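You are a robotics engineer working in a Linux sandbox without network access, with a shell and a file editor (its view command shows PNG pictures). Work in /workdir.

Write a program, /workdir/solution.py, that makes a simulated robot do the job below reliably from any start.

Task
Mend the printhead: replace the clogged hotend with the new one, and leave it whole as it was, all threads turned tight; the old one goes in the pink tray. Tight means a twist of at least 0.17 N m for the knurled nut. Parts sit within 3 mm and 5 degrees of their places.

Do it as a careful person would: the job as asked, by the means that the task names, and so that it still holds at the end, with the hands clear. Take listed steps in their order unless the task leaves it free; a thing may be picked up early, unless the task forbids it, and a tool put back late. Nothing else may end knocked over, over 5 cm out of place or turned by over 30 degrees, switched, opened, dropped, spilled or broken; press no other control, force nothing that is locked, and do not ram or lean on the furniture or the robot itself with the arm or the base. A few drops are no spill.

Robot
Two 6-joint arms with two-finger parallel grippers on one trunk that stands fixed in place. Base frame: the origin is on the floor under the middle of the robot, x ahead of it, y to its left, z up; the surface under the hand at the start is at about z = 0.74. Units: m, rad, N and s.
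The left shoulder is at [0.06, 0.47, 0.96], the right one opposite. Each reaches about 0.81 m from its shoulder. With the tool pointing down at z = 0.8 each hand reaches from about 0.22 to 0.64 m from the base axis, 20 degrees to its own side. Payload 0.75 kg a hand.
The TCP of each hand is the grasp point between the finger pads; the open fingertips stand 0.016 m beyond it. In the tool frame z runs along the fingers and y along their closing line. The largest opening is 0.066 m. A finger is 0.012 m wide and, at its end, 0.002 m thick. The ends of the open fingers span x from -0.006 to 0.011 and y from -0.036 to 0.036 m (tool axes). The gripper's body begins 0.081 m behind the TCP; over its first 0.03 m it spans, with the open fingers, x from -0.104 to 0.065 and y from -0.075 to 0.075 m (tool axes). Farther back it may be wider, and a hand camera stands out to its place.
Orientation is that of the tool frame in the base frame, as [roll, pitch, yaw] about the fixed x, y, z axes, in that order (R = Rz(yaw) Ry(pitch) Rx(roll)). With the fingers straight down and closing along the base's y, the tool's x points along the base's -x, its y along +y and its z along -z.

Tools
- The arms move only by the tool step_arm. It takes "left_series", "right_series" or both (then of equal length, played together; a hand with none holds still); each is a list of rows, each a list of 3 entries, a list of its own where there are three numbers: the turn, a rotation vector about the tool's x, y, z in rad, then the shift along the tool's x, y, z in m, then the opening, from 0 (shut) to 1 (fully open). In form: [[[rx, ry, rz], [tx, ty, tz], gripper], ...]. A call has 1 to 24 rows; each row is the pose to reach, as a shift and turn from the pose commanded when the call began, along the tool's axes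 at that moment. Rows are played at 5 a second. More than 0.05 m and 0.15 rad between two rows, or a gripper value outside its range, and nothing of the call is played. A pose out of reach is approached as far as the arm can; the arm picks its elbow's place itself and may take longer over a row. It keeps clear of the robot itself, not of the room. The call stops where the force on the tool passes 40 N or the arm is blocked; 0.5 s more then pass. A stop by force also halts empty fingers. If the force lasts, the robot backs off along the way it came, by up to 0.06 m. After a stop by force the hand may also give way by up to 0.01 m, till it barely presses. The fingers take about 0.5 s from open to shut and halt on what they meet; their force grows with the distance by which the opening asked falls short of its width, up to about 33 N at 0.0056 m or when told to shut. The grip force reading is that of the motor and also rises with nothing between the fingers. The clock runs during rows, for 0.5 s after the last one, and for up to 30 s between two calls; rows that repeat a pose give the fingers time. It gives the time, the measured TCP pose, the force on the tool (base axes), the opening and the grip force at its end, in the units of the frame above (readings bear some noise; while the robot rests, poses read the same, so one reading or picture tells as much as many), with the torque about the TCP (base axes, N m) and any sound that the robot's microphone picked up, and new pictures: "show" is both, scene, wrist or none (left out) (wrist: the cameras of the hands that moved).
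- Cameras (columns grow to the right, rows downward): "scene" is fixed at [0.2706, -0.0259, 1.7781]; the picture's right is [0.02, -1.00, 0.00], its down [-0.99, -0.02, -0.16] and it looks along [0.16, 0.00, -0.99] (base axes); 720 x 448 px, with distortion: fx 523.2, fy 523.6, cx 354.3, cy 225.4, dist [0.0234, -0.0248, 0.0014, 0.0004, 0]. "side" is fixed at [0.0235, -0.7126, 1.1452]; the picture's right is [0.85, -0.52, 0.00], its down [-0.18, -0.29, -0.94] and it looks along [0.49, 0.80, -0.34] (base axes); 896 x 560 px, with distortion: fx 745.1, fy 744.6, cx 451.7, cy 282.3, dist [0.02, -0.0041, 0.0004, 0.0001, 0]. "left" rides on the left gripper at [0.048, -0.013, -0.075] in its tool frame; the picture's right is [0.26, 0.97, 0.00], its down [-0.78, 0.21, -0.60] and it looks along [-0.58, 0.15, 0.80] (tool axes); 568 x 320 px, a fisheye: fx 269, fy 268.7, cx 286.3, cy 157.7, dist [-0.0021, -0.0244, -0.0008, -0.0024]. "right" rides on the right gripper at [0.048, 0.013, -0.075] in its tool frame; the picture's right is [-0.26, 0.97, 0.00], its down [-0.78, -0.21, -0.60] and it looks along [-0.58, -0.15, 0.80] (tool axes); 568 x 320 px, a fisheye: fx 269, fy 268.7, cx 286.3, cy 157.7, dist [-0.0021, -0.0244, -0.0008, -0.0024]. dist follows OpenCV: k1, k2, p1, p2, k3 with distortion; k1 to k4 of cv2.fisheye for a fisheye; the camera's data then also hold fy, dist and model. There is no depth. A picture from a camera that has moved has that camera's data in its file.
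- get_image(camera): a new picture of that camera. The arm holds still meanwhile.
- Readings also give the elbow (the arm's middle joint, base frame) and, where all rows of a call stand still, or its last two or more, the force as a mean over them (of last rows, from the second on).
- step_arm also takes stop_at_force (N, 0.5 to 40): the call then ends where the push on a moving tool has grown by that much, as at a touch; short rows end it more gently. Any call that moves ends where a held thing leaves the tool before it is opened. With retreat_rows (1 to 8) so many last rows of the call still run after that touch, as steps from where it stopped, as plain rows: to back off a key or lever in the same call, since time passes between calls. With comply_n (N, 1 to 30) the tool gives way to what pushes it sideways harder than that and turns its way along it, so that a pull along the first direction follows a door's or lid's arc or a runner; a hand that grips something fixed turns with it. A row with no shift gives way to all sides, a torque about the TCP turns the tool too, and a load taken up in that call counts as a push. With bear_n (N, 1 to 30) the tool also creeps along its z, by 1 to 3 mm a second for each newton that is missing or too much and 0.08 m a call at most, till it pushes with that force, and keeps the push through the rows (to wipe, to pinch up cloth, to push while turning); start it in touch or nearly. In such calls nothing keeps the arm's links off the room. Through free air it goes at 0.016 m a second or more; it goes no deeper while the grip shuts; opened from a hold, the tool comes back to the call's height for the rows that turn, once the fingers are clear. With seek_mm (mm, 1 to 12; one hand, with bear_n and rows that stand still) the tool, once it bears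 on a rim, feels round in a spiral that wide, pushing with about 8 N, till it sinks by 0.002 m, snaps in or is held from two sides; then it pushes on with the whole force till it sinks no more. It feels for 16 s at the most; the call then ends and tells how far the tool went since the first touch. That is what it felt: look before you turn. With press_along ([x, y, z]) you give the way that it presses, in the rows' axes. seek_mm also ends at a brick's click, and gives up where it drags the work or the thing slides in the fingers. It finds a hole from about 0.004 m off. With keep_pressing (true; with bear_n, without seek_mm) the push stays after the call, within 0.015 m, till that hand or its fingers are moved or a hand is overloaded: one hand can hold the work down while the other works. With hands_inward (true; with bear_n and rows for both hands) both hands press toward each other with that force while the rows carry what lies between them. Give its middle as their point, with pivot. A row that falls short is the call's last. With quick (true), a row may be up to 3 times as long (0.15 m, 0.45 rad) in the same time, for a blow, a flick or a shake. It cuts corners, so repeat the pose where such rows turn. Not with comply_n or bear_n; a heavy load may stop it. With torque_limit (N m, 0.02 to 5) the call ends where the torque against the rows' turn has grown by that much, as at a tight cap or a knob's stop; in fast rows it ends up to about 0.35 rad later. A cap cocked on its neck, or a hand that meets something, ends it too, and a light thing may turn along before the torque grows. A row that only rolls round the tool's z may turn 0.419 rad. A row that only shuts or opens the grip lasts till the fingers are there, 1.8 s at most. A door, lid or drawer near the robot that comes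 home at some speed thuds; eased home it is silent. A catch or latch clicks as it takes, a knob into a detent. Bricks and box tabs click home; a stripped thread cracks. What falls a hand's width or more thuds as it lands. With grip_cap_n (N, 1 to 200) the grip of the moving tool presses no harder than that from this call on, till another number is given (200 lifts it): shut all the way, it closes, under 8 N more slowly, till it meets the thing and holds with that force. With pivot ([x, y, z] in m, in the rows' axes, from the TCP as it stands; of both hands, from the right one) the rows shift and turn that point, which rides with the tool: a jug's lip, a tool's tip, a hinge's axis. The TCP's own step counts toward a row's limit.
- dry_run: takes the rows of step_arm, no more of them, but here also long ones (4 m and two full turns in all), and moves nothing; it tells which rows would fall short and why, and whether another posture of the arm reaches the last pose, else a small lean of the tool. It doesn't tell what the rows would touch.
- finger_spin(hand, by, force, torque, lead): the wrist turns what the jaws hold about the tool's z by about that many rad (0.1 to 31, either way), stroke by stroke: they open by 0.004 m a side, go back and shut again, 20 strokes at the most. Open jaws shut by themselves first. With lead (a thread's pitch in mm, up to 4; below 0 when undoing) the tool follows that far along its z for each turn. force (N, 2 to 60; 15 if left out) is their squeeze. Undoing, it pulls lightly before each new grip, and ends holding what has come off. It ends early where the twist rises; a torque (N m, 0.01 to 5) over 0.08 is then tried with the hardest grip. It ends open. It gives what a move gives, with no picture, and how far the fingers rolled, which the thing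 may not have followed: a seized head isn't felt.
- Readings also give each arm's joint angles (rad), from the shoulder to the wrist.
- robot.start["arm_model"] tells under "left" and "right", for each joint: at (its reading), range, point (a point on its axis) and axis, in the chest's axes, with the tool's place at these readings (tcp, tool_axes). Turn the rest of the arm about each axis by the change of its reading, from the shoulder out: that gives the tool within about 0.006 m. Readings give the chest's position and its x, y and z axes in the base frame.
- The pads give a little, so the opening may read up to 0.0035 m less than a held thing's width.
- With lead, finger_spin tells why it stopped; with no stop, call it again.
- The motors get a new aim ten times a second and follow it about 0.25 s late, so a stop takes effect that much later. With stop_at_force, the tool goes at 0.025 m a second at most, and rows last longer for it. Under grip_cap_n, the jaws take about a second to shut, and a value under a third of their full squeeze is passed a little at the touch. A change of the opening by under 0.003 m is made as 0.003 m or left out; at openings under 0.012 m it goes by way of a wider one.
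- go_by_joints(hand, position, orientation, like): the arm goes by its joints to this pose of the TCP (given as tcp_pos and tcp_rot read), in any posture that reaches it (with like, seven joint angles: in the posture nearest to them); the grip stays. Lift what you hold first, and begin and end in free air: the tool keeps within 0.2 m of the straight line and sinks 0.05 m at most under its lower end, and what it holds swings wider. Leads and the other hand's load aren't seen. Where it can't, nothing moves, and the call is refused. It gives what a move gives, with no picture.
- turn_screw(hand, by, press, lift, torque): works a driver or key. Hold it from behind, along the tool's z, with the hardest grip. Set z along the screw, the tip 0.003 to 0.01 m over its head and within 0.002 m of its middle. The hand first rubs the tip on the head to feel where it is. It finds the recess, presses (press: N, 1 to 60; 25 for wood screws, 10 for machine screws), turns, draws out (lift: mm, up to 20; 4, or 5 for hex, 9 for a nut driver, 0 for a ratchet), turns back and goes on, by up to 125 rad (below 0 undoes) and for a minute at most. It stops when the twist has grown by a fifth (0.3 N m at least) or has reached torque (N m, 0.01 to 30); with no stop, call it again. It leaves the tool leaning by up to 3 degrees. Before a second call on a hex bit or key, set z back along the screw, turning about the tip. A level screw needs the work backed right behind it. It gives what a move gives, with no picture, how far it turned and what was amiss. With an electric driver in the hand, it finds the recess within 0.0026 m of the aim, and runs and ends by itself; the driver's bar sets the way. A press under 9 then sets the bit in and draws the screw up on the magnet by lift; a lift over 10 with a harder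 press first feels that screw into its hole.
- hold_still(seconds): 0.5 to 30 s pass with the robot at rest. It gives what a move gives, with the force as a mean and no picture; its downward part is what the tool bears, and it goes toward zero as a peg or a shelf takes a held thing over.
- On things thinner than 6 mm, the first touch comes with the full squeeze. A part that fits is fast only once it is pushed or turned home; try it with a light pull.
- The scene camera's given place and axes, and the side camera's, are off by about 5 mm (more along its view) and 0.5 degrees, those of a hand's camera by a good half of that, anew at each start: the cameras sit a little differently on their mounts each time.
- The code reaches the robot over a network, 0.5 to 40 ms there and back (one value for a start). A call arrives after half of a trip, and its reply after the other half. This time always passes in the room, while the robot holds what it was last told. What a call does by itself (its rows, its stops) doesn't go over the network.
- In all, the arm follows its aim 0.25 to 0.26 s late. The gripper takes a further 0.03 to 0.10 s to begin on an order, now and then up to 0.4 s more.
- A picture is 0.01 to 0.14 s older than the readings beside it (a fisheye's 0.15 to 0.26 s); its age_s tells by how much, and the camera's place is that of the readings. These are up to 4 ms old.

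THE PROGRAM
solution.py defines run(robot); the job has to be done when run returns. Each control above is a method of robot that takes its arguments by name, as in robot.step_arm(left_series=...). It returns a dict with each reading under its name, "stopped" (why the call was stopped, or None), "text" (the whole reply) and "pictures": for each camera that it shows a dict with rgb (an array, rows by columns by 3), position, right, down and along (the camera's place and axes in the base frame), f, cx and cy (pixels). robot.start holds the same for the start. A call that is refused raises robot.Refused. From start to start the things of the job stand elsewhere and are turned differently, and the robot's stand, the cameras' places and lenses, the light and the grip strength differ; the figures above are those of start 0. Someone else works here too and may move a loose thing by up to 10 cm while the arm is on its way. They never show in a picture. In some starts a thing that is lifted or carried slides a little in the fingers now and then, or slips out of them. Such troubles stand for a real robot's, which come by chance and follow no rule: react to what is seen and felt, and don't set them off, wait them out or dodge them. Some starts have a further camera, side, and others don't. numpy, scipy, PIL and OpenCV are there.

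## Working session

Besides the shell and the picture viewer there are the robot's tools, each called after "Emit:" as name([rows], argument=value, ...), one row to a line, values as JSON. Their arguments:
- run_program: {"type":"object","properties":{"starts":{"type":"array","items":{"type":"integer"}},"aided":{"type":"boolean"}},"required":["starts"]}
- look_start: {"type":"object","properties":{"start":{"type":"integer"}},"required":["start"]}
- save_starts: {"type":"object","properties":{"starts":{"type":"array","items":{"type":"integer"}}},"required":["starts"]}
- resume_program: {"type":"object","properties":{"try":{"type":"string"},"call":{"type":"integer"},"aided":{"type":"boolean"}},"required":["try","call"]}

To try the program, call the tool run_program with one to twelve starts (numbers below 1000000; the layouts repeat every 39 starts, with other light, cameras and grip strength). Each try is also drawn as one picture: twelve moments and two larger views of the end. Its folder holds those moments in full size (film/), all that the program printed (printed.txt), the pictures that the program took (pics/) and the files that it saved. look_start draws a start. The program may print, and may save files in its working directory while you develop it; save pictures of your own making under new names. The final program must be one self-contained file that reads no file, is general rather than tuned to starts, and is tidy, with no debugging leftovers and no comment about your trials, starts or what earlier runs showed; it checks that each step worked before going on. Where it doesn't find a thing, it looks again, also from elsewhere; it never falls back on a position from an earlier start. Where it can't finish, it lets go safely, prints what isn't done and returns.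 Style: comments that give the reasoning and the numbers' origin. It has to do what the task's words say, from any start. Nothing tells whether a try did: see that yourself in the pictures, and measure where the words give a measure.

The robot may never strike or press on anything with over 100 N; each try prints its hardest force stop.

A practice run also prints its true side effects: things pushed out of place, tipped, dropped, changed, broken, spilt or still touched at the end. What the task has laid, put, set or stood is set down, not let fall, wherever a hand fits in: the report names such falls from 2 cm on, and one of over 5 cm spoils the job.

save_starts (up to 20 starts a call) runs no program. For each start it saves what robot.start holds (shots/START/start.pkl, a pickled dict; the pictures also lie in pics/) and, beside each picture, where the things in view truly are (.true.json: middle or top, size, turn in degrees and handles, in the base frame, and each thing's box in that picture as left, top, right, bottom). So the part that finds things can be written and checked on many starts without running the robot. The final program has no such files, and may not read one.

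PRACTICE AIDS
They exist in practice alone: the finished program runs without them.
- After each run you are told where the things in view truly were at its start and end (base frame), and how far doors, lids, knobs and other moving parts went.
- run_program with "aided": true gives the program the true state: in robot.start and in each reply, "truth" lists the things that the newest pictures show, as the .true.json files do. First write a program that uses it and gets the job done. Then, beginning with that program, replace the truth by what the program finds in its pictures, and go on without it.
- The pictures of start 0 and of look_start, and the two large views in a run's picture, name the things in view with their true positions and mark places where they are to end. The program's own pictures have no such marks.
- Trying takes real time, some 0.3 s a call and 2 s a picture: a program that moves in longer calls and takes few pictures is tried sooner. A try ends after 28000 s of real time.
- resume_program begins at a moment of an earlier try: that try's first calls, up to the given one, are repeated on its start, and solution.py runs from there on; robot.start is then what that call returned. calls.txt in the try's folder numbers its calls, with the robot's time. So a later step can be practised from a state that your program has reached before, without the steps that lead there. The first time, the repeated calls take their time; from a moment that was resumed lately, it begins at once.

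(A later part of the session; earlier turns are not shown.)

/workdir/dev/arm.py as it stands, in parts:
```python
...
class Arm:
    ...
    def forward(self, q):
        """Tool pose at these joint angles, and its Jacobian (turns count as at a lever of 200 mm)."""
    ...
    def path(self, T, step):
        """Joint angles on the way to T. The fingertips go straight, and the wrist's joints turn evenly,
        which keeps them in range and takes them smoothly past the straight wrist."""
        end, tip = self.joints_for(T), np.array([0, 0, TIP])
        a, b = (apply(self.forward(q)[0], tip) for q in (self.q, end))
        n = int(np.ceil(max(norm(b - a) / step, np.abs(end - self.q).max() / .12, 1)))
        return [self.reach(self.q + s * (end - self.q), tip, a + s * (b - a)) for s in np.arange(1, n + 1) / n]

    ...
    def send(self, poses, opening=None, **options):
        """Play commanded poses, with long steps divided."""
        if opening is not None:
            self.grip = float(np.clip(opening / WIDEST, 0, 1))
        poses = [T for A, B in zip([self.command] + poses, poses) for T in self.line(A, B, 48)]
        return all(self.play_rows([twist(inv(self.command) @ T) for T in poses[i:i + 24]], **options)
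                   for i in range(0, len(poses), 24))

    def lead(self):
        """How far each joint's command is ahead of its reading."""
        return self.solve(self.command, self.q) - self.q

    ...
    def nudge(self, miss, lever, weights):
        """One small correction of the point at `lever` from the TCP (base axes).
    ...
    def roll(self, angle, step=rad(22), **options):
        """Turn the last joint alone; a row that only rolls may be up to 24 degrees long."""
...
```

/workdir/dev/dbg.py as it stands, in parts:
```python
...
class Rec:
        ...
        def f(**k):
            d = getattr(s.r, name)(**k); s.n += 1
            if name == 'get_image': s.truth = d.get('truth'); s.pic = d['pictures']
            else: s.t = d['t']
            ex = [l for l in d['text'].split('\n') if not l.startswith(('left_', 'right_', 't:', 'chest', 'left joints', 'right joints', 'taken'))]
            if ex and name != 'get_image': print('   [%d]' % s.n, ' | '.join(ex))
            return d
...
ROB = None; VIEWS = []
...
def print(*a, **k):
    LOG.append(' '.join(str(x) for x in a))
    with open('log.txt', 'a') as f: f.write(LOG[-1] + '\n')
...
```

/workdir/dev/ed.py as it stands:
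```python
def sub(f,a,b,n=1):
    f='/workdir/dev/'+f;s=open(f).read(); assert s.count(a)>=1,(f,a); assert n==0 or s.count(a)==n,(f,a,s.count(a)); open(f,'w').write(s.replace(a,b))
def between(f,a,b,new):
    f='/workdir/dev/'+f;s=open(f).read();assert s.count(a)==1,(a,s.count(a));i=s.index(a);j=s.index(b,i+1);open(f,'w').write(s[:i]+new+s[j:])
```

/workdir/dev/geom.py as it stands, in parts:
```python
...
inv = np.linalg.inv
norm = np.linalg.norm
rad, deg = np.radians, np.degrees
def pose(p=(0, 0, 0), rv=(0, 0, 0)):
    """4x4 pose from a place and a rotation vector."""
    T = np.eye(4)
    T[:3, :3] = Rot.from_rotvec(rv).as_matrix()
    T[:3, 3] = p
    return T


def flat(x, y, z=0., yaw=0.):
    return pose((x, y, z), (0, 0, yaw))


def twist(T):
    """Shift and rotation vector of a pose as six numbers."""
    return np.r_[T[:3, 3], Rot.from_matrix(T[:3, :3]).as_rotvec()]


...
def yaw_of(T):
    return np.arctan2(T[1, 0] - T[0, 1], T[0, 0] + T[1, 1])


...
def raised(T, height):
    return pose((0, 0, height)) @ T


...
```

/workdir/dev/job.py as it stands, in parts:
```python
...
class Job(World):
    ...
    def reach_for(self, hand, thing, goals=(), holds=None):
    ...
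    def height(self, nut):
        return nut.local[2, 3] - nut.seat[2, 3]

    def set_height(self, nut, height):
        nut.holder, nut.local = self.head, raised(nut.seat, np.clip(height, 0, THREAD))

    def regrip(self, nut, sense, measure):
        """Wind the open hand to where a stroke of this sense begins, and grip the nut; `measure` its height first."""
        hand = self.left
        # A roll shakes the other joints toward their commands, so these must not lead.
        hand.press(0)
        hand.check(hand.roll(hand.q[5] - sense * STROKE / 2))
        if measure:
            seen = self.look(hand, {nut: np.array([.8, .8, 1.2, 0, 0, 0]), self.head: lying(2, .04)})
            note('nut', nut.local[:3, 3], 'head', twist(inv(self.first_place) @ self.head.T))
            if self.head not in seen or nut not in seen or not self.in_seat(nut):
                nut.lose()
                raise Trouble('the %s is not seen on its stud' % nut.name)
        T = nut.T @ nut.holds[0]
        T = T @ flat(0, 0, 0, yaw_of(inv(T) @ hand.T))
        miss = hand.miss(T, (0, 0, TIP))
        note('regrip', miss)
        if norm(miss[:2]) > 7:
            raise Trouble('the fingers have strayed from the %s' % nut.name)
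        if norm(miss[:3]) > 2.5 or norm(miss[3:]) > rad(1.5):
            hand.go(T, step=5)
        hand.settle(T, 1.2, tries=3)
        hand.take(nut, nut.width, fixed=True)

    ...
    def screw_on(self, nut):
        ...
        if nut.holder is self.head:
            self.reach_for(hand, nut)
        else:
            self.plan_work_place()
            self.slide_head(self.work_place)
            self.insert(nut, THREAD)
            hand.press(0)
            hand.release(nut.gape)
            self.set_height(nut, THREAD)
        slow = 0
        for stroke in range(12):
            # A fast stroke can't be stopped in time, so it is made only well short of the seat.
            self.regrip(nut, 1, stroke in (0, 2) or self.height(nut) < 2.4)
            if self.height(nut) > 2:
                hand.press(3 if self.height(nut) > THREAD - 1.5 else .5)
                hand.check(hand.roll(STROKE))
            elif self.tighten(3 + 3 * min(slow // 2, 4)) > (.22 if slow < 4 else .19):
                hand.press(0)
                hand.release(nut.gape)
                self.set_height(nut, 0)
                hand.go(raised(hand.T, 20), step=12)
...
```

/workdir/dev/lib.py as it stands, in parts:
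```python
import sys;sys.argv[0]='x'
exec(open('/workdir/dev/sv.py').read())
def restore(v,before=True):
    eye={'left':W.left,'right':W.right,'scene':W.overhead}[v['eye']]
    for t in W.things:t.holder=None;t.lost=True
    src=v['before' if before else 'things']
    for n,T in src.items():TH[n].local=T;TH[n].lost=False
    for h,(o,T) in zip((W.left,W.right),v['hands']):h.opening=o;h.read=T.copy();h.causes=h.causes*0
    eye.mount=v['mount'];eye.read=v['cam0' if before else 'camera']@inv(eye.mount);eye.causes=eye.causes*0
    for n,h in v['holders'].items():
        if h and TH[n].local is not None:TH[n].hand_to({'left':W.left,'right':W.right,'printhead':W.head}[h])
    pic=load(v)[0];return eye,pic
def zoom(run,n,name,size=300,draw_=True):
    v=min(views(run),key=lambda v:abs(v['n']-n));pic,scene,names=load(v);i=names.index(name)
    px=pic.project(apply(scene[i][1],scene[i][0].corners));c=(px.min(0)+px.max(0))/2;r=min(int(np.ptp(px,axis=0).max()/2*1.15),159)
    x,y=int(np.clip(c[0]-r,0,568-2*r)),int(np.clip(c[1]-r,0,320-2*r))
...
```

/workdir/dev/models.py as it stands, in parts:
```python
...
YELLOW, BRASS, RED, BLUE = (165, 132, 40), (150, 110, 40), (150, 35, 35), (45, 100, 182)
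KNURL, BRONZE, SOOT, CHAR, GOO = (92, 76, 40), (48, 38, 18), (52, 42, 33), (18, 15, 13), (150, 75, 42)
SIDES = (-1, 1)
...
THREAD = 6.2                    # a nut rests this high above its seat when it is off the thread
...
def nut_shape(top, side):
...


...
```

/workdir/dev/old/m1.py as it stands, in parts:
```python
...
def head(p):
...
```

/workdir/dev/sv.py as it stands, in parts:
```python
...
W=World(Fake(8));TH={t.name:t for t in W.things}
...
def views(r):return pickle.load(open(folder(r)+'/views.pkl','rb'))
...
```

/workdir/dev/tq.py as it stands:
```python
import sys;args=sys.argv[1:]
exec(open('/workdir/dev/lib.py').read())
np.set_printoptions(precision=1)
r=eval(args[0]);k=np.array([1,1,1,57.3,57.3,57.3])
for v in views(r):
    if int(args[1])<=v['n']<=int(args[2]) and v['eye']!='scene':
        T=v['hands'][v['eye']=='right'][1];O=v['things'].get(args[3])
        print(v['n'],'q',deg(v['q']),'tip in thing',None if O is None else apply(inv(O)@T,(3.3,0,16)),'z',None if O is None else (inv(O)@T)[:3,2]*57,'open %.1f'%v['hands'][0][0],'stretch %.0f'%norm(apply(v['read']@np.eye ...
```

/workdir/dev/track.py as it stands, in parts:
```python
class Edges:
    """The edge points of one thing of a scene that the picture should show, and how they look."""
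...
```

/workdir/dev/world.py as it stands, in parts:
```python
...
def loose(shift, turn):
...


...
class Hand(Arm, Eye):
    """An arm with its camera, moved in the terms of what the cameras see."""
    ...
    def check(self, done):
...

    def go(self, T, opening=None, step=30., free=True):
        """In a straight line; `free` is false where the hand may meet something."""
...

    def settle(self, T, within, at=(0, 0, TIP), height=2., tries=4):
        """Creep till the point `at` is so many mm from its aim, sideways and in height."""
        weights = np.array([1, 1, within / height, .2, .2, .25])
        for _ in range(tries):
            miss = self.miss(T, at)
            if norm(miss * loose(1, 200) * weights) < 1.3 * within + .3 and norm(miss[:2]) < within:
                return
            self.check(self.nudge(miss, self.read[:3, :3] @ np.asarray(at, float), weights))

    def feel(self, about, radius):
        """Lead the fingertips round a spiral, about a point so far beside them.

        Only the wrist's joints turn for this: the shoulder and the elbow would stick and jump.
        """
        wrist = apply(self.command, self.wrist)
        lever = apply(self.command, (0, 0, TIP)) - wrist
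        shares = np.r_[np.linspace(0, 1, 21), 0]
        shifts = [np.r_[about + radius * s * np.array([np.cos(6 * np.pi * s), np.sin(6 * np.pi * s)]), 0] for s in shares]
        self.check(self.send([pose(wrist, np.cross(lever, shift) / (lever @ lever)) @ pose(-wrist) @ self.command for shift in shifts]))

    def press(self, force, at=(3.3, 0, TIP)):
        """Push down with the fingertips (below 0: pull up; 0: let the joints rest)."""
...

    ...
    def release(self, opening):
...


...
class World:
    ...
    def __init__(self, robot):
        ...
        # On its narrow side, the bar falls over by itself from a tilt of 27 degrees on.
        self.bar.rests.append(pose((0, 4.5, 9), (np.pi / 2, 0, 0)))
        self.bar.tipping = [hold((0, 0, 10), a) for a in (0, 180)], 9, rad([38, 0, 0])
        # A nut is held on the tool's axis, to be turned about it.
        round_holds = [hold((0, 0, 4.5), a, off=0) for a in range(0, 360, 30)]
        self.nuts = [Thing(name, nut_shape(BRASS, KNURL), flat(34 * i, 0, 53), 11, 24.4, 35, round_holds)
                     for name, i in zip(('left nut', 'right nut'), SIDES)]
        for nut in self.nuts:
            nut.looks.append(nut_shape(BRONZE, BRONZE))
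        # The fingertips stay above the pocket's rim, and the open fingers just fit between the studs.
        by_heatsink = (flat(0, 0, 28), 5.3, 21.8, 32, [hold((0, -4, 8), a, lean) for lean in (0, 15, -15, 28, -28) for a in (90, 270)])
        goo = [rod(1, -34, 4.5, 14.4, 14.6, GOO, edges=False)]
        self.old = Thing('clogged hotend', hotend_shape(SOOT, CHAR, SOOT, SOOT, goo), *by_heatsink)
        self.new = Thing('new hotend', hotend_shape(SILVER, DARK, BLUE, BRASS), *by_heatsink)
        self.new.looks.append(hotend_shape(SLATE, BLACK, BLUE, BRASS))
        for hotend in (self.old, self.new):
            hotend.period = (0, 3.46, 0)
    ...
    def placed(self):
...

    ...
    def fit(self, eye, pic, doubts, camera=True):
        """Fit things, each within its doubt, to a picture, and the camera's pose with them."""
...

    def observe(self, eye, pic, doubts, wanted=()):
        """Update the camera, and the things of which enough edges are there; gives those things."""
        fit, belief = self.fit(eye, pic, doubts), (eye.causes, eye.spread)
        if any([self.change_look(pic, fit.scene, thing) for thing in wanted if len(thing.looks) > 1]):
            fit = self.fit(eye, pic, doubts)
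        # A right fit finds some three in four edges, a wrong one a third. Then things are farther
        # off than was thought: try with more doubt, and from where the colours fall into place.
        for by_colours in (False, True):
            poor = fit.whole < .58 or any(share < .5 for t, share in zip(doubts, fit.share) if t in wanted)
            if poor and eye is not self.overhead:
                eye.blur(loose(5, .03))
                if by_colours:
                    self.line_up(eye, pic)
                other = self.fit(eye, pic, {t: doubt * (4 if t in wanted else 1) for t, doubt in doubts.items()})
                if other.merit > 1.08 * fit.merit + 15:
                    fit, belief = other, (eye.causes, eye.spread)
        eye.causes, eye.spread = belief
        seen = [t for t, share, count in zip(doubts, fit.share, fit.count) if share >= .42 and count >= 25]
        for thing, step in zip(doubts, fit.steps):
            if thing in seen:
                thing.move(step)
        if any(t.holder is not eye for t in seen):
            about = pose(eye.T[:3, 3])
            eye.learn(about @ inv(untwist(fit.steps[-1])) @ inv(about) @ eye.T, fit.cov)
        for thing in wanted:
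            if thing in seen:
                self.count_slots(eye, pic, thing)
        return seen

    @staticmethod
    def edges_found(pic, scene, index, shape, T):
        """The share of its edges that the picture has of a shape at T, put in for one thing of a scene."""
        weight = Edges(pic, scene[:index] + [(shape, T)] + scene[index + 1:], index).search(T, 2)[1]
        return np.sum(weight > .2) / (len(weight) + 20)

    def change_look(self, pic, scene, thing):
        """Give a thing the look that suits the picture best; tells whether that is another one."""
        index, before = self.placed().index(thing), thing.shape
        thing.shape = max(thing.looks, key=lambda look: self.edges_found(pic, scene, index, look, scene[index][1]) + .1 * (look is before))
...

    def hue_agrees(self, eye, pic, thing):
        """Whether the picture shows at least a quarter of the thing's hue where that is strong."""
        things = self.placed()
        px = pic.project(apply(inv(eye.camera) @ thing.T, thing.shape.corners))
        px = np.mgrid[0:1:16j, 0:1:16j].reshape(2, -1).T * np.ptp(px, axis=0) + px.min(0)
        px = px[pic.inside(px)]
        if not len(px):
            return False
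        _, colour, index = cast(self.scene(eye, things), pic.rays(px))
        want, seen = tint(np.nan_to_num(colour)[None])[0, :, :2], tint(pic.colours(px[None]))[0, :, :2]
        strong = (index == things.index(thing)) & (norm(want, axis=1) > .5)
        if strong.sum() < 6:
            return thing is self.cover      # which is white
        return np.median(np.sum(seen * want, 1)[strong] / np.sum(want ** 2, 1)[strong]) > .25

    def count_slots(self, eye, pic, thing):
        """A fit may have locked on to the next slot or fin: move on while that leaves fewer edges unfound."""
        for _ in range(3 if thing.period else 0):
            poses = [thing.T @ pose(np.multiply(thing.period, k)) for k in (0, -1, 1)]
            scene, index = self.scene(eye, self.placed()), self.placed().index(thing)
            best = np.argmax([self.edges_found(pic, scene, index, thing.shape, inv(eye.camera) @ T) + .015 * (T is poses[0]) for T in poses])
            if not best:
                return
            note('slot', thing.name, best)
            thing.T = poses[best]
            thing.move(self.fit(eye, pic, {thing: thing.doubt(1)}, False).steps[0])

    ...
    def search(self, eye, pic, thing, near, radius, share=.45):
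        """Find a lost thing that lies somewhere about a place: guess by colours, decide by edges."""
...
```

View /workdir/v/a.png

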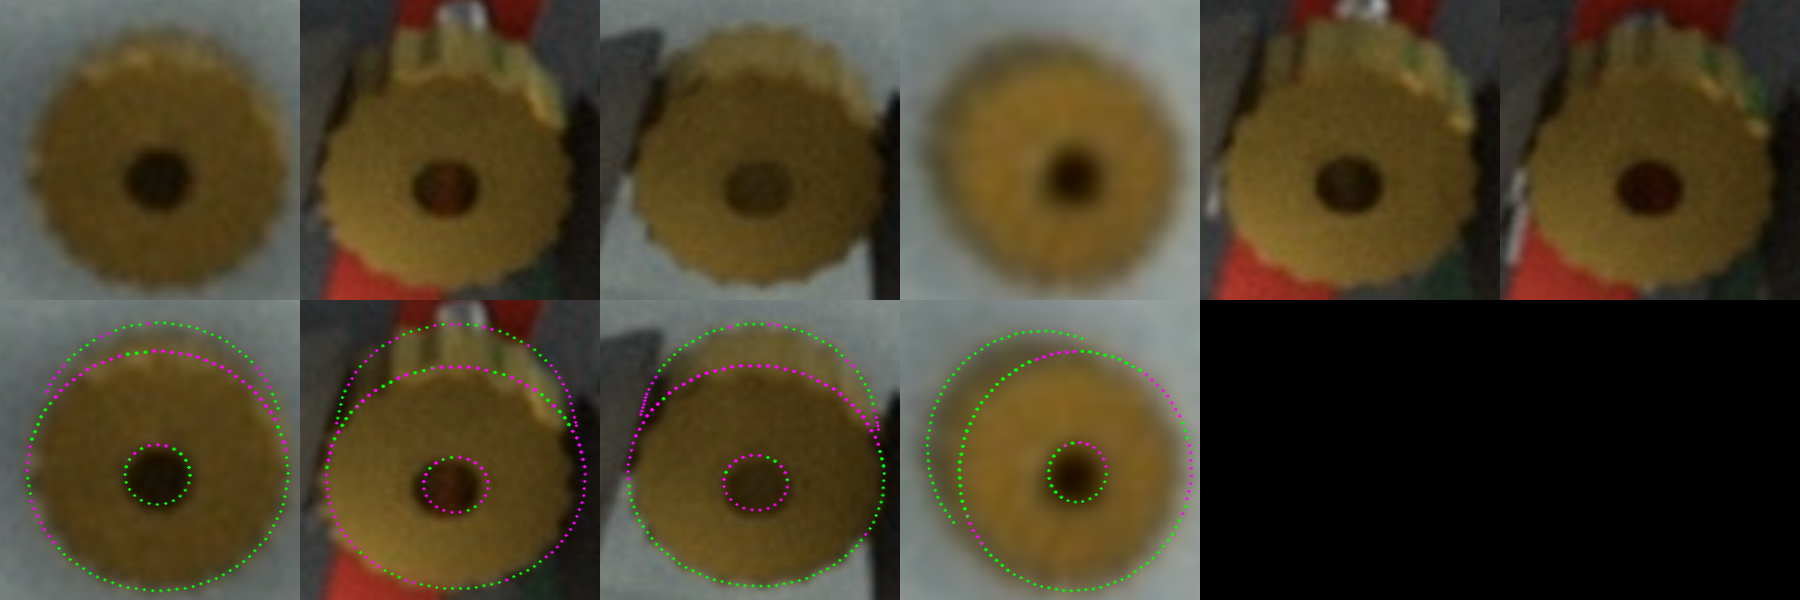

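```bash
cd /workdir; cat > /tmp/n.py <<'E'
import sys;args=sys.argv[1:]
exec(open('/workdir/dev/lib.py').read())
np.set_printoptions(precision=2)
L=[nut_shape(BRASS,KNURL),nut_shape(BRONZE,BRONZE),nut_shape((120,92,38),(120,92,38))]
for r in eval(args[0])[int(args[1])::2]:
    o=[]
    for v in views(r):
        for n in ('left nut','right nut'):
            if v['eye']=='left' and n in v['things'] and (v['holders'][n]=='left' or norm((v['things'][n]-v['hands'][0][1])[:3,3])<35):
                eye,pic=restore(v,False);th=TH[n];s=[]
                for l in L:
                    th.shape=l;f=W.fit(eye,pic,{th:loose(1.2,.03)},False);s.append(f.share[0])
                o.append(s)
    o=np.array(o);print(r,len(o),'min two %.2f three %.2f'%(o[:,:2].max(1).min(),o.max(1).min()),'p10',np.percentile(o[:,:2].max(1),10).round(2),np.percentile(o.max(1),10).round(2),np.bincount(o.argmax(1),minlength=3))
E
cp /tmp/n.py dev/tn.py; timeout 570 dev/par tn.py "[(35,s) for s in (31,311,1,394,396,397,398,399,400,401,403)]+[(32,207)]"
```

```text
(35, 31) 33 min two 0.49 three 0.51 p10 0.56 0.58 [ 6  9 18]
(35, 1) 31 min two 0.55 three 0.60 p10 0.58 0.62 [ 7  8 16]
(35, 396) 32 min two 0.52 three 0.53 p10 0.58 0.58 [ 6 15 11]
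(35, 398) 32 min two 0.61 three 0.61 p10 0.67 0.67 [10  3 19]
(35, 400) 29 min two 0.50 three 0.52 p10 0.54 0.58 [16  1 12]
(35, 403) 28 min two 0.65 three 0.65 p10 0.68 0.69 [14  4 10]
(35, 311) 35 min two 0.46 three 0.57 p10 0.56 0.61 [ 6 13 16]
(35, 394) 32 min two 0.50 three 0.50 p10 0.56 0.57 [11  6 15]
(35, 397) 30 min two 0.50 three 0.50 p10 0.56 0.57 [ 7 10 13]
(35, 399) 35 min two 0.57 three 0.57 p10 0.61 0.62 [16  4 15]
(35, 401) 31 min two 0.62 three 0.62 p10 0.64 0.65 [ 7  7 17]
(32, 207) 35 min two 0.53 three 0.57 p10 0.58 0.6 [10  7 18]
```

```bash
cd /workdir; python3 - <<'E'
exec(open('/workdir/dev/ed.py').read())
between('world.py','''    def observe(self, eye, pic, doubts, wanted=()):''','''        # A right fit finds some three''','''    def fit_looks(self, eye, pic, doubts, wanted):
        """A fit, with each of the wanted things in the look that suits the picture best."""
        best = self.fit(eye, pic, doubts)
        for i, thing in enumerate(doubts):
            for look in [look for look in thing.looks if look is not thing.shape]:
                if thing in wanted and best.share[i] < .7:
                    before, thing.shape = thing.shape, look
                    fit = self.fit(eye, pic, doubts)
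                    best, thing.shape = (fit, look) if fit.share[i] > best.share[i] + .05 else (best, before)
        return best

    def observe(self, eye, pic, doubts, wanted=()):
        """Update the camera, and the things of which enough edges are there; gives those things."""
        fit, belief = self.fit_looks(eye, pic, doubts, wanted), (eye.causes, eye.spread)
''')
between('world.py','''    @staticmethod
    def edges_found''','''    def hue_agrees''','')
between('world.py','''        for _ in range(3 if thing.period else 0):''','''            if not best:''','''        def share(T):
            scene, index = self.scene(eye, self.placed()), self.placed().index(thing)
            scene[index] = thing.shape, inv(eye.camera) @ T
            weight = Edges(pic, scene, index).search(scene[index][1], 2)[1]
            return np.sum(weight > .2) / (len(weight) + 20)
        for _ in range(3 if thing.period else 0):
            poses = [thing.T @ pose(np.multiply(thing.period, k)) for k in (0, -1, 1)]
            best = np.argmax([share(T) + .015 * (T is poses[0]) for T in poses])
''')
sub('world.py','''            nut.looks.append(nut_shape(BRONZE, BRONZE))''','''            nut.looks += [nut_shape(OCHRE, OCHRE), nut_shape(BRONZE, BRONZE)]''')
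sub('models.py','''KNURL, BRONZE, SOOT, CHAR, GOO = (92, 76, 40), (48, 38, 18), (52, 42, 33), (18, 15, 13), (150, 75, 42)''','''KNURL, OCHRE, BRONZE = (92, 76, 40), (120, 92, 38), (48, 38, 18)
SOOT, CHAR, GOO = (52, 42, 33), (18, 15, 13), (150, 75, 42)''')
between('world.py','''        """Creep till the point''','''    def feel''','''        """Creep till the point `at` is so many mm from its aim, sideways and in height.

        After so many tries, twice that is good enough.
        """
        weights = np.array([1, 1, within / height, .2, .2, .25])
        for slack in [1] * tries + [2] * 3:
            miss = self.miss(T, at) / slack
            if norm(miss * loose(1, 200) * weights) < 1.3 * within + .3 and norm(miss[:2]) < within:
                return
            self.check(self.nudge(miss * slack, self.read[:3, :3] @ np.asarray(at, float), weights))

''')
E
grep -n "change_look\|edges_found" dev/*.py; dev/build; sed -n '/^== 5/,/^== 6/p' runs/035_start399/log.txt | grep -v " l " | head -30 | cut -c1-150; python3 dev/tq.py 35,399 150 200 "right nut"
```

```text
== 5 call 146 t 246 cpu 41: take the right nut off
  155 settle 4 [ 0.1  2.2 -0.2 -0.1 -0.   0.2] [-0.3 -0.9 -0.5 -1.1 -0.2 -0.1]
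  157 regrip [-0.5 -0.5 -2.2 -1.1 -0.2 -0. ]
  160 loosen 4 0.11 0.74 [-9.7  9.2  9.1]
  167 nut [34.   0.4 54. ] head [ 1.4 -1.3 -0.   0.  -0.  -0.5]
  167 seat right nut [-0.   0.4  1.  -0.  -0.   0. ]
  167 regrip [-1.9  2.  -6.  -0.7 -0.3 -0. ]
  169 settle 1 [ 1.8 -0.6  4.9 -0.5 -0.3  0.2] [ 0.5 -0.1  0.8 -0.3  0.1 -0. ]
  176 regrip [-0.   0.1 -2.2 -0.5  0.2  0. ]
  183 regrip [-1.1  1.2 -7.6 -0.4  0.2  0. ]
  191 regrip [-0.9  0.8 -3.3 -0.3  0.4 -0. ]
  195 settle 3 [ 1.3  0.5  2.3 -0.   0.   0.1] [-2.7  1.9 -4.5  0.2  0.9 -0.1]
   [198] stopped in row 6 (left hand): the held thing left the tool; the commanded pose is now the measured one
  198 !! the right nut slipped out of the fingers 
  203 found right nut 0.83 0 [37.   0.9 58.5 -0.  -0.   0.3]
  203 seat right nut [-1.4 -1.5  5.5  0.  -0.   0.3]
  210 nut [34.3  0.7 57.4] head [ 6.3  0.6 -0.   0.  -0.  -0.3]
  210 seat right nut [0.3 0.7 4.4 0.  0.  0. ]
  210 regrip [ 0.3  0.4  0.2  0.1  0.1 -0. ]
  213 loosen 4 0.03 0.49 [-7.9  7.4  6.7]
  220 nut [34.2  0.5 57.8] head [ 6.   0.7 -0.   0.  -0.  -0.2]
  220 seat right nut [ 0.2  0.5  4.8  0.   0.  -0. ]
  220 regrip [ 0.7 -0.8 -0.4 -0.1 -0.1 -0. ]
  228 nut [34.2  0.5 58.5] head [ 5.8  0.5 -0.   0.  -0.  -0.4]
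  228 seat right nut [ 0.2  0.5  5.5  0.   0.  -0. ]
  228 regrip [ 1.5 -1.7  0.3 -0.2 -0.2 -0. ]
  229 settle 1 [ 1.5 -1.7  0.3 -0.2 -0.2 -0. ] [-0.   0.2 -0.6  0.2  0.2  0.1]
  237 nut [34.   0.3 59. ] head [ 5.6  0.6 -0.   0.  -0.  -0.3]
  237 seat right nut [ 0.   0.3  6.  -0.  -0.  -0. ]
  237 regrip [-1.2  1.6 -2.9  0.4  0.8 -0. ]
151 q [ 43.4  52.7  50.8   1.7  75.  134.9] tip in thing [ 5.5 -0.3  4.7] z [ -0.1  -0.  -57. ] open 34.8 stretch 570
167 q [  43.4   53.6   47.8    1.1   77.8 -157.7] tip in thing [ 3.4  4.9 10.4] z [ -0.7  -0.3 -57. ] open 35.2 stretch 575
```

Emit:
run_program(starts=[392,443,444,446,447,450,451,452,453,455,456,459], aided=true)

```text
start 392: the program ran to its end; ended at 1129 s after 678 calls; force stops 0; side effects: none; picture: runs/037_start392/film.png
truly, at the start (base frame, m): printhead middle [0.429, 0.059, 0.781], turned -91.0 degrees; new hotend middle [0.441, 0.267, 0.762], turned 35.0 degrees; fan duct middle [0.381, 0.06, 0.801], turned -91.0 degrees; head cover middle [0.424, 0.059, 0.802], turned -91.0 degrees; clogged hotend middle [0.406, 0.059, 0.785], turned -91.0 degrees; pink tray top [0.339, -0.21, 0.753], turned -91.0 degrees; print head kit board middle [0.424, 0.059, 0.748], turned -91.0 degrees; scrap tray middle [0.339, -0.21, 0.759], turned -91.0 degrees; print head leaflet middle [0.721, 0.162, 0.873], turned -98.0 degrees
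truly, at the end (base frame, m): printhead middle [0.427, 0.062, 0.781], turned -91.0 degrees; new hotend middle [0.404, 0.062, 0.785], turned -90.0 degrees; fan duct middle [0.38, 0.062, 0.801], turned -91.0 degrees; head cover middle [0.422, 0.062, 0.802], turned -91.0 degrees; clogged hotend middle [0.339, -0.208, 0.761], turned -61.0 degrees; pink tray top [0.339, -0.21, 0.753], turned -91.0 degrees; scrap tray middle [0.339, -0.21, 0.759], turned -91.0 degrees
== finished call 678 t 1129 cpu 90 |  | troubles 0

start 443: the program ran to its end; ended at 1032 s after 629 calls; force stops 0; side effects: none; picture: runs/037_start443/film.png
truly, at the start (base frame, m): printhead middle [0.462, 0.194, 0.781], turned -93.0 degrees; new hotend middle [0.35, 0.397, 0.761], turned -116.0 degrees; clamp bar middle [0.457, 0.194, 0.798], turned -93.0 degrees; fan duct middle [0.414, 0.197, 0.801], turned -93.0 degrees; head cover middle [0.457, 0.194, 0.802], turned -93.0 degrees; clogged hotend middle [0.439, 0.195, 0.785], turned -93.0 degrees; pink tray top [0.363, -0.071, 0.753], turned -93.0 degrees; scrap tray middle [0.363, -0.071, 0.759], turned -93.0 degrees; print head kit board middle [0.457, 0.194, 0.748], turned -93.0 degrees; print head leaflet middle [0.768, 0.232, 0.873], turned -94.0 degrees
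truly, at the end (base frame, m): printhead middle [0.461, 0.194, 0.781], turned -93.0 degrees; new hotend middle [0.439, 0.195, 0.785], turned -93.0 degrees; clamp bar middle [0.457, 0.194, 0.798], turned -93.0 degrees; fan duct middle [0.414, 0.196, 0.801], turned -93.0 degrees; head cover middle [0.456, 0.194, 0.802], turned -93.0 degrees; clogged hotend middle [0.365, -0.071, 0.761], turned -122.0 degrees; pink tray top [0.363, -0.072, 0.753], turned -93.0 degrees; print head kit board middle [0.457, 0.194, 0.748], turned -93.0 degrees
== finished call 629 t 1032 cpu 89 |  | troubles 0

start 444: the program ran to its end; ended at 1067 s after 645 calls; force stops 0; side effects: none; picture: runs/037_start444/film.png
truly, at the start (base frame, m): printhead middle [0.469, 0.102, 0.781], turned -89.0 degrees; new hotend middle [0.364, 0.299, 0.761], turned -25.0 degrees; clamp bar middle [0.464, 0.102, 0.798], turned -89.0 degrees; fan duct middle [0.421, 0.101, 0.801], turned -89.0 degrees; head cover middle [0.464, 0.102, 0.802], turned -89.0 degrees; clogged hotend middle [0.446, 0.102, 0.785], turned -89.0 degrees; pink tray top [0.388, -0.169, 0.753], turned -89.0 degrees; print head kit board middle [0.464, 0.102, 0.748], turned -89.0 degrees; scrap tray middle [0.388, -0.169, 0.759], turned -89.0 degrees
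truly, at the end (base frame, m): printhead middle [0.468, 0.103, 0.781], turned -90.0 degrees; new hotend middle [0.445, 0.103, 0.785], turned -90.0 degrees; clamp bar middle [0.464, 0.104, 0.798], turned -90.0 degrees; fan duct middle [0.421, 0.102, 0.801], turned -90.0 degrees; head cover middle [0.463, 0.103, 0.802], turned -90.0 degrees; clogged hotend middle [0.389, -0.167, 0.761], turned -59.0 degrees; pink tray top [0.388, -0.169, 0.753], turned -89.0 degrees; scrap tray middle [0.388, -0.169, 0.759], turned -89.0 degrees
== finished call 645 t 1067 cpu 92 |  | troubles 0

start 446: the program ran to its end; ended at 1027 s after 654 calls; force stops 0; side effects: none; picture: runs/037_start446/film.png
truly, at the start (base frame, m): printhead middle [0.422, 0.194, 0.781], turned -89.0 degrees; new hotend middle [0.432, 0.413, 0.757], turned 125.0 degrees; fan duct middle [0.374, 0.194, 0.801], turned -89.0 degrees; head cover middle [0.417, 0.194, 0.802], turned -89.0 degrees; clogged hotend middle [0.399, 0.194, 0.785], turned -89.0 degrees; pink tray top [0.339, -0.076, 0.753], turned -89.0 degrees; scrap tray middle [0.339, -0.076, 0.759], turned -89.0 degrees; print head kit board middle [0.417, 0.194, 0.748], turned -89.0 degrees; print head leaflet middle [0.745, 0.231, 0.873], turned -75.0 degrees
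truly, at the end (base frame, m): printhead middle [0.423, 0.196, 0.781], turned -90.0 degrees; new hotend middle [0.4, 0.196, 0.785], turned -90.0 degrees; fan duct middle [0.375, 0.195, 0.801], turned -90.0 degrees; head cover middle [0.418, 0.196, 0.802], turned -90.0 degrees; clogged hotend middle [0.337, -0.077, 0.761], turned -30.0 degrees; pink tray top [0.34, -0.076, 0.753], turned -89.0 degrees; print head kit board middle [0.417, 0.194, 0.748], turned -89.0 degrees
== finished call 654 t 1027 cpu 82 |  | troubles 0

start 447: the program ran to its end; ended at 1007 s after 616 calls; force stops 0; side effects: none; picture: runs/037_start447/film.png
truly, at the start (base frame, m): printhead middle [0.412, 0.105, 0.781], turned -88.0 degrees; new hotend middle [0.316, 0.218, 0.757], turned 116.0 degrees; fan duct middle [0.364, 0.104, 0.801], turned -88.0 degrees; head cover middle [0.407, 0.105, 0.802], turned -88.0 degrees; clogged hotend middle [0.389, 0.105, 0.785], turned -88.0 degrees; pink tray top [0.336, -0.167, 0.753], turned -88.0 degrees; scrap tray middle [0.336, -0.167, 0.759], turned -88.0 degrees; print head kit board middle [0.407, 0.105, 0.748], turned -88.0 degrees
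truly, at the end (base frame, m): printhead middle [0.413, 0.105, 0.781], turned -88.0 degrees; new hotend middle [0.39, 0.105, 0.785], turned -88.0 degrees; fan duct middle [0.365, 0.104, 0.801], turned -89.0 degrees; head cover middle [0.408, 0.105, 0.802], turned -88.0 degrees; clogged hotend middle [0.337, -0.166, 0.761], turned -28.0 degrees; pink tray top [0.337, -0.168, 0.753], turned -88.0 degrees; scrap tray middle [0.337, -0.168, 0.759], turned -88.0 degrees
== finished call 616 t 1007 cpu 102 |  | troubles 2

start 450: the program ran to its end; ended at 1041 s after 671 calls; force stops 0; side effects: none; picture: runs/037_start450/film.png
truly, at the start (base frame, m): printhead middle [0.41, 0.023, 0.781], turned -90.0 degrees; new hotend middle [0.319, 0.201, 0.763], turned -11.0 degrees; clamp bar middle [0.405, 0.023, 0.798], turned -90.0 degrees; fan duct middle [0.362, 0.023, 0.801], turned -90.0 degrees; head cover middle [0.405, 0.023, 0.802], turned -90.0 degrees; clogged hotend middle [0.387, 0.023, 0.785], turned -90.0 degrees; pink tray top [0.324, -0.247, 0.753], turned -90.0 degrees; print head kit board middle [0.405, 0.023, 0.748], turned -90.0 degrees; scrap tray middle [0.324, -0.247, 0.759], turned -90.0 degrees; print head leaflet middle [0.735, 0.057, 0.873], turned -85.0 degrees
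truly, at the end (base frame, m): printhead middle [0.412, 0.025, 0.781], turned -89.0 degrees; new hotend middle [0.39, 0.025, 0.785], turned -89.0 degrees; clamp bar middle [0.407, 0.026, 0.798], turned -90.0 degrees; fan duct middle [0.365, 0.024, 0.801], turned -89.0 degrees; head cover middle [0.407, 0.025, 0.802], turned -89.0 degrees; clogged hotend middle [0.324, -0.246, 0.761], turned -61.0 degrees; pink tray top [0.324, -0.247, 0.753], turned -90.0 degrees; scrap tray middle [0.324, -0.247, 0.759], turned -90.0 degrees
== finished call 671 t 1041 cpu 85 |  | troubles 0

start 451: the program ran to its end; ended at 1071 s after 666 calls; force stops 0; side effects: none; picture: runs/037_start451/film.png
truly, at the start (base frame, m): printhead middle [0.411, 0.051, 0.781], turned -90.0 degrees; new hotend middle [0.315, 0.185, 0.757], turned 55.0 degrees; clamp bar middle [0.406, 0.05, 0.798], turned -90.0 degrees; fan duct middle [0.363, 0.05, 0.801], turned -90.0 degrees; head cover middle [0.406, 0.05, 0.802], turned -90.0 degrees; clogged hotend middle [0.388, 0.05, 0.785], turned -90.0 degrees; pink tray top [0.328, -0.22, 0.753], turned -90.0 degrees; scrap tray middle [0.328, -0.22, 0.759], turned -90.0 degrees; print head kit board middle [0.406, 0.05, 0.748], turned -90.0 degrees; print head leaflet middle [0.706, 0.099, 0.873], turned -81.0 degrees
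truly, at the end (base frame, m): printhead middle [0.415, 0.047, 0.781], turned -88.0 degrees; new hotend middle [0.392, 0.046, 0.785], turned -88.0 degrees; clamp bar middle [0.41, 0.046, 0.798], turned -88.0 degrees; fan duct middle [0.368, 0.044, 0.801], turned -88.0 degrees; head cover middle [0.41, 0.047, 0.802], turned -88.0 degrees; clogged hotend middle [0.329, -0.221, 0.761], turned -59.0 degrees; pink tray top [0.329, -0.221, 0.753], turned -89.0 degrees; scrap tray middle [0.329, -0.221, 0.759], turned -89.0 degrees
== finished call 666 t 1071 cpu 87 |  | troubles 0

start 452: the program ran to its end; ended at 1035 s after 661 calls; force stops 0; side effects: none; picture: runs/037_start452/film.png
truly, at the start (base frame, m): printhead middle [0.456, 0.132, 0.781], turned -90.0 degrees; new hotend middle [0.437, 0.358, 0.757], turned -101.0 degrees; fan duct middle [0.408, 0.132, 0.801], turned -90.0 degrees; head cover middle [0.451, 0.132, 0.802], turned -90.0 degrees; clogged hotend middle [0.433, 0.132, 0.785], turned -90.0 degrees; pink tray top [0.371, -0.138, 0.753], turned -90.0 degrees; scrap tray middle [0.371, -0.138, 0.759], turned -90.0 degrees; print head kit board middle [0.451, 0.132, 0.748], turned -90.0 degrees
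truly, at the end (base frame, m): printhead middle [0.456, 0.133, 0.781], turned -90.0 degrees; new hotend middle [0.432, 0.133, 0.785], turned -90.0 degrees; fan duct middle [0.407, 0.133, 0.801], turned -91.0 degrees; head cover middle [0.451, 0.133, 0.802], turned -90.0 degrees; clogged hotend middle [0.369, -0.139, 0.761], turned -31.0 degrees; pink tray top [0.371, -0.138, 0.753], turned -90.0 degrees; scrap tray middle [0.371, -0.138, 0.759], turned -90.0 degrees
== finished call 661 t 1034 cpu 85 |  | troubles 0

start 453: the program ran to its end; ended at 1034 s after 651 calls; force stops 0; side effects: none; picture: runs/037_start453/film.png
truly, at the start (base frame, m): printhead middle [0.48, 0.208, 0.781], turned -91.0 degrees; new hotend middle [0.397, 0.418, 0.757], turned 86.0 degrees; fan duct middle [0.432, 0.209, 0.801], turned -91.0 degrees; head cover middle [0.475, 0.208, 0.802], turned -91.0 degrees; clogged hotend middle [0.457, 0.209, 0.785], turned -91.0 degrees; pink tray top [0.392, -0.061, 0.753], turned -91.0 degrees; scrap tray middle [0.392, -0.061, 0.759], turned -91.0 degrees; print head kit board middle [0.475, 0.208, 0.748], turned -91.0 degrees; print head leaflet middle [0.759, 0.118, 0.873], turned -95.0 degrees
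truly, at the end (base frame, m): printhead middle [0.481, 0.208, 0.781], turned -91.0 degrees; new hotend middle [0.459, 0.208, 0.785], turned -92.0 degrees; fan duct middle [0.434, 0.209, 0.801], turned -91.0 degrees; head cover middle [0.476, 0.208, 0.802], turned -91.0 degrees; clogged hotend middle [0.395, -0.061, 0.761], turned -121.0 degrees; pink tray top [0.393, -0.061, 0.753], turned -90.0 degrees; print head kit board middle [0.475, 0.208, 0.748], turned -91.0 degrees
== finished call 651 t 1034 cpu 77 |  | troubles 0

start 455: the program ran to its end; ended at 1003 s after 624 calls; force stops 0; side effects: none; picture: runs/037_start455/film.png
truly, at the start (base frame, m): printhead middle [0.422, 0.08, 0.781], turned -88.0 degrees; new hotend middle [0.379, 0.279, 0.76], turned -96.0 degrees; clamp bar middle [0.417, 0.08, 0.798], turned -88.0 degrees; fan duct middle [0.374, 0.078, 0.801], turned -88.0 degrees; head cover middle [0.417, 0.08, 0.802], turned -88.0 degrees; clogged hotend middle [0.399, 0.079, 0.785], turned -88.0 degrees; pink tray top [0.345, -0.193, 0.753], turned -88.0 degrees; scrap tray middle [0.345, -0.193, 0.759], turned -88.0 degrees; print head kit board middle [0.417, 0.08, 0.748], turned -88.0 degrees; print head leaflet middle [0.721, 0.105, 0.873], turned -94.0 degrees
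truly, at the end (base frame, m): printhead middle [0.422, 0.082, 0.781], turned -88.0 degrees; new hotend middle [0.399, 0.081, 0.785], turned -89.0 degrees; clamp bar middle [0.418, 0.082, 0.798], turned -88.0 degrees; fan duct middle [0.374, 0.081, 0.801], turned -89.0 degrees; head cover middle [0.417, 0.082, 0.802], turned -88.0 degrees; clogged hotend middle [0.347, -0.192, 0.761], turned -59.0 degrees; pink tray top [0.345, -0.193, 0.753], turned -88.0 degrees; scrap tray middle [0.345, -0.193, 0.759], turned -88.0 degrees
== finished call 624 t 1003 cpu 89 |  | troubles 0

start 456: the program ran to its end; ended at 1089 s after 665 calls; force stops 0; side effects: none; picture: runs/037_start456/film.png
truly, at the start (base frame, m): printhead middle [0.426, 0.117, 0.781], turned -90.0 degrees; new hotend middle [0.416, 0.332, 0.757], turned 151.0 degrees; fan duct middle [0.378, 0.117, 0.801], turned -90.0 degrees; head cover middle [0.421, 0.117, 0.802], turned -90.0 degrees; clogged hotend middle [0.403, 0.117, 0.785], turned -90.0 degrees; pink tray top [0.34, -0.153, 0.753], turned -90.0 degrees; print head kit board middle [0.421, 0.117, 0.748], turned -90.0 degrees; scrap tray middle [0.34, -0.153, 0.759], turned -90.0 degrees; print head leaflet middle [0.742, 0.152, 0.873], turned -87.0 degrees
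truly, at the end (base frame, m): printhead middle [0.424, 0.119, 0.781], turned -91.0 degrees; new hotend middle [0.4, 0.119, 0.785], turned -91.0 degrees; fan duct middle [0.375, 0.12, 0.801], turned -91.0 degrees; head cover middle [0.419, 0.119, 0.802], turned -91.0 degrees; clogged hotend middle [0.34, -0.152, 0.761], turned -30.0 degrees; pink tray top [0.34, -0.153, 0.753], turned -90.0 degrees; scrap tray middle [0.34, -0.153, 0.759], turned -90.0 degrees
== finished call 665 t 1089 cpu 87 |  | troubles 0

start 459: the program ran to its end; ended at 1101 s after 701 calls; force stops 0; side effects: none; picture: runs/037_start459/film.png
truly, at the start (base frame, m): printhead middle [0.476, 0.043, 0.781], turned -90.0 degrees; new hotend middle [0.38, 0.273, 0.757], turned 159.0 degrees; fan duct middle [0.428, 0.043, 0.801], turned -90.0 degrees; head cover middle [0.471, 0.043, 0.802], turned -90.0 degrees; clogged hotend middle [0.453, 0.043, 0.785], turned -90.0 degrees; pink tray top [0.392, -0.227, 0.753], turned -90.0 degrees; scrap tray middle [0.392, -0.227, 0.759], turned -90.0 degrees; print head kit board middle [0.471, 0.043, 0.748], turned -90.0 degrees
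truly, at the end (base frame, m): printhead middle [0.478, 0.047, 0.781], turned -89.0 degrees; new hotend middle [0.455, 0.046, 0.785], turned -89.0 degrees; fan duct middle [0.43, 0.045, 0.801], turned -89.0 degrees; head cover middle [0.473, 0.047, 0.802], turned -89.0 degrees; clogged hotend middle [0.394, -0.227, 0.761], turned -61.0 degrees; pink tray top [0.393, -0.228, 0.753], turned -90.0 degrees; scrap tray middle [0.393, -0.228, 0.759], turned -90.0 degrees
== finished call 701 t 1101 cpu 82 |  | troubles 0
```

```bash
cd /workdir; grep '!!' runs/037_*/log.txt | cut -c1-170; grep -h "stopped in" runs/037_*/log.txt | grep -v "torque\|twist" | cut -c1-150
```

```text
runs/037_start447/log.txt:  141 !! the left nut slipped out of the fingers 
runs/037_start447/log.txt:  397 !! the fingers have strayed from the left nut 
   [141] stopped in row 4 (left hand): the held thing left the tool; the commanded pose is now the measured one
```

```bash
cd /workdir; awk '($1>=120 && $1<=150)||($1>=372 && $1<=402)' runs/037_start447/log.txt | grep -v " l " | cut -c1-150; python3 dev/tq.py 37,447 100 146 "left nut"; cat > /tmp/t.py <<'E'
import glob,re,sys
for f in sorted(glob.glob('/workdir/runs/%s_*/log.txt'%sys.argv[1])):
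    o=[];cur=[]
    for l in open(f):
        p=l.split()
        if len(p)>2 and p[1]=='tight':cur.append(p)
        elif cur and not l.startswith('   ['):o.append('%s(n%d lag %.2f rd %.2f)'%(cur[-1][5],len(cur),max(-float(c[3]) for c in cur)*.1745,max(-float(c[4]) for c in cur)));cur=[]
    print(f.split('/')[3],*o)
E
cp /tmp/t.py dev/tw.py; python3 dev/tw.py 037
```

```text
  121 settle 2 [-0.8  1.  -1.2 -1.2  0.2 -0. ] [ 0.5 -0.6  1.3 -1.4  0.1  0. ]
  129 nut [-33.6   0.4  58.8] head [ 0.9 -0.7  0.   0.   0.   0.1]
  129 seat left nut [ 0.4  0.4  5.8 -0.  -0.  -0. ]
  129 regrip [-1.4  0.5  0.3 -1.6  0.5  0. ]
  132 settle 2 [ 0.7 -0.9  4.8 -0.5 -0.3  0.2] [ 0.8 -0.6  0.  -0.1  0.   0.2]
  137 lifted [ 1.7  1.1 14.6  0.5  1.2 -0.2]
  139 place left nut 4.94 [-120.    10.     0.     0.    -0.    -0.4]
  141 !! the left nut slipped out of the fingers 
  146 found left nut 0.86 0 [-153.4   39.3    0.    -0.    -0.    87.7]
  146 seat left nut [-119.9   39.2  -53.    -0.    -0.    87.4]
  375 settle 3 [-2.4  1.3 -1.2  0.7  0.6  0.4] [ 0.4 -0.2  1.4  0.2 -0.3 -0.1]
  376 insert [ 3.   0.8 10.8  0.6 -0.5 -0.1]
  377 insert [ 2.9 -1.2  9.7  0.5  0.2 -0.5]
  385 settle 6 [-0.3 -1.   1.6 -0.6 -0.3  0. ] [ 0.4  0.3 -0.7 -0.3 -0.5  0.3]
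  386 insert [-1.4  0.1  6.8 -0.4  0.3  0. ]
  387 inserted [ 3.   0.9 -0.7 -2.3 14.3  0.3]
  390 settle 1 [-1.6 -0.5  0.4  0.1  0.4 -0.3] [-0.2  0.  -0.1  0.4  0.2  0.3]
  391 insert [ 0.6  0.9  5.8  0.2 -0.2 -0.2]
  392 inserted [ 0.5  0.6  6.3  0.4 -0.8 -0.3]
  397 nut [-35.5   1.5  57.4] head [-0.  -0.6 -0.   0.   0.   0.2]
  397 seat left nut [-1.5  1.5  4.4  0.  -0.  -0. ]
  397 regrip [  1.   -7.5 -10.1  13.4   1.4  -0. ]
  397 !! the fingers have strayed from the left nut 
129 q [  44.3   34.5   84.2   -2.1   61.9 -157.7] tip in thing [1.9 4.4 4.2] z [ -1.5   0.5 -57. ] open 35.3 stretch 487
137 q [ 43.9  33.2  84.5  -0.5  62.1 157.7] tip in thing [2.7 1.  5.3] z [  0.8  -0.3 -57. ] open 23.8 stretch 486
139 q [ 43.8  32.5  84.9  -0.2  63.2 157.2] tip in thing [2.8 1.1 5.6] z [  1.2  -0.3 -57. ] open 23.8 stretch 485
144 q [46.2 22.5 87.4 -0.4 69.7 -2.8] tip in thing None z None open 65.7 stretch 477
146 q [ 34.6  19.4 105.   -0.2  56.1  -3.3] tip in thing [-52.1 -16.1  87.9] z [  0.3   0.1 -57. ] open 65.7 stretch 414
037_start392 0.28(n14 lag 0.42 rd 0.37) 0.29(n6 lag 0.39 rd 0.33)
037_start443 0.28(n4 lag 0.41 rd 0.35) 0.32(n4 lag 0.45 rd 0.34)
037_start444 0.37(n6 lag 0.54 rd 0.41) 0.28(n5 lag 0.46 rd 0.34)
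037_start446 0.29(n6 lag 0.42 rd 0.43) 0.28(n12 lag 0.45 rd 0.33)
037_start447 0.34(n3 lag 0.48 rd 0.39) 0.34(n6 lag 0.53 rd 0.37)
037_start450 0.28(n4 lag 0.44 rd 0.33) 0.33(n6 lag 0.45 rd 0.41)
037_start451 0.29(n3 lag 0.36 rd 0.33) 0.30(n6 lag 0.42 rd 0.37)
037_start452 0.30(n11 lag 0.38 rd 0.37) 0.30(n4 lag 0.37 rd 0.33)
037_start453 0.34(n11 lag 0.42 rd 0.44) 0.31(n12 lag 0.42 rd 0.33)
037_start455 0.35(n7 lag 0.42 rd 0.39) 0.29(n15 lag 0.40 rd 0.34)
037_start456 0.31(n14 lag 0.41 rd 0.37) 0.29(n7 lag 0.40 rd 0.44)
037_start459 0.30(n11 lag 0.44 rd 0.32) 0.34(n7 lag 0.48 rd 0.37)
```

```bash
cd /workdir; python3 - <<'E'
exec(open('/workdir/dev/ed.py').read())
sub('job.py','''    def regrip(self, nut, sense, measure):''','''    def about(self, nut):
        """The hold on a nut that leaves the left hand rolled as it is."""
        T = nut.T @ nut.holds[0]
        return T @ flat(0, 0, 0, yaw_of(inv(T) @ self.left.T))

    def regrip(self, nut, sense, measure):''')
sub('job.py','''        T = nut.T @ nut.holds[0]
        T = T @ flat(0, 0, 0, yaw_of(inv(T) @ hand.T))
        miss =''','''        T = self.about(nut)
        miss =''')
sub('job.py','''            self.set_height(nut, THREAD)
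        slow = 0''','''            self.set_height(nut, THREAD)
            # If the nut had turned in the fingers, the hand leans now.
            if norm(hand.miss(self.about(nut))[3:]) > rad(3):
                hand.go(self.about(nut), step=5)
        slow = 0''')
E
cat > dev/x_stress.py <<'E'
RNG=None;DROPS=None
def undo(job,tag):
    hand=job.left;hand.press(10);o=[]
    for i in range(16):
        hand.roll(-rad(1.5));o.append((deg(hand.q[5]),hand.lead()[5]*10,hand.torque))
    o=np.array(o);print('UNDO',tag,'lag',' '.join('%.2f'%x for x in o[:,1]),'rd',' '.join('%.2f'%x for x in o[:,2]))
_loosen=Job.loosen
def loosen(s):
    undo(s,'first');s.left.roll(rad(2))
    if s.left.q[5]>0:_loosen(s)
Job.loosen=loosen
_screw=Job.screw_on;DONE=set()
def screw_on(s,nut):
    _screw(s,nut)
    if nut not in DONE:
        DONE.add(nut);s.reach_for(s.left,nut);s.regrip(nut,-1,False);undo(s,'mine');s.left.press(0);s.left.release(nut.gape);s.left.go(raised(s.left.T,20),step=12);_screw(s,nut)
Job.screw_on=screw_on
_follow=Hand.follow
def follow(s,path,opening=None,free=True,**k):
    global RNG,DROPS
    if RNG is None:
        RNG=np.random.default_rng(zlib.crc32(ROB.start['pictures']['scene']['rgb'].tobytes())+SEED)
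        DROPS=[(n,RNG.integers(0,2 if n!='new hotend' else 1)) for n in RNG.choice(KINDS,NDROP,replace=False)];print('DROPS',DROPS)
    t=s.load
    if t is not None and t.holder is s and free and norm((s.forward(path[-1])[0]-s.read)[:2,3])>60:
        for i,(n,skip) in enumerate(DROPS):
            if n==t.name:
                DROPS[i]=(n,skip-1)
                if skip==0:
                    m=RNG.integers(1,len(path)+1);_follow(s,path[:m],None,False)
                    print('DROP',ROB.n,t.name,twist(inv(JOB.head.T)@t.T)[:3]);s.send([s.command],s.opening+8);s.send([s.command],0);return False
    return _follow(s,path,opening,free,**k)
Hand.follow=follow
KINDS=['cover','fan duct','left nut','right nut','clamp bar','clogged hotend','new hotend'];NDROP=2;SEED=0
E
dev/build "$(cat dev/x_stress.py)"
```

```text
(no output)
```

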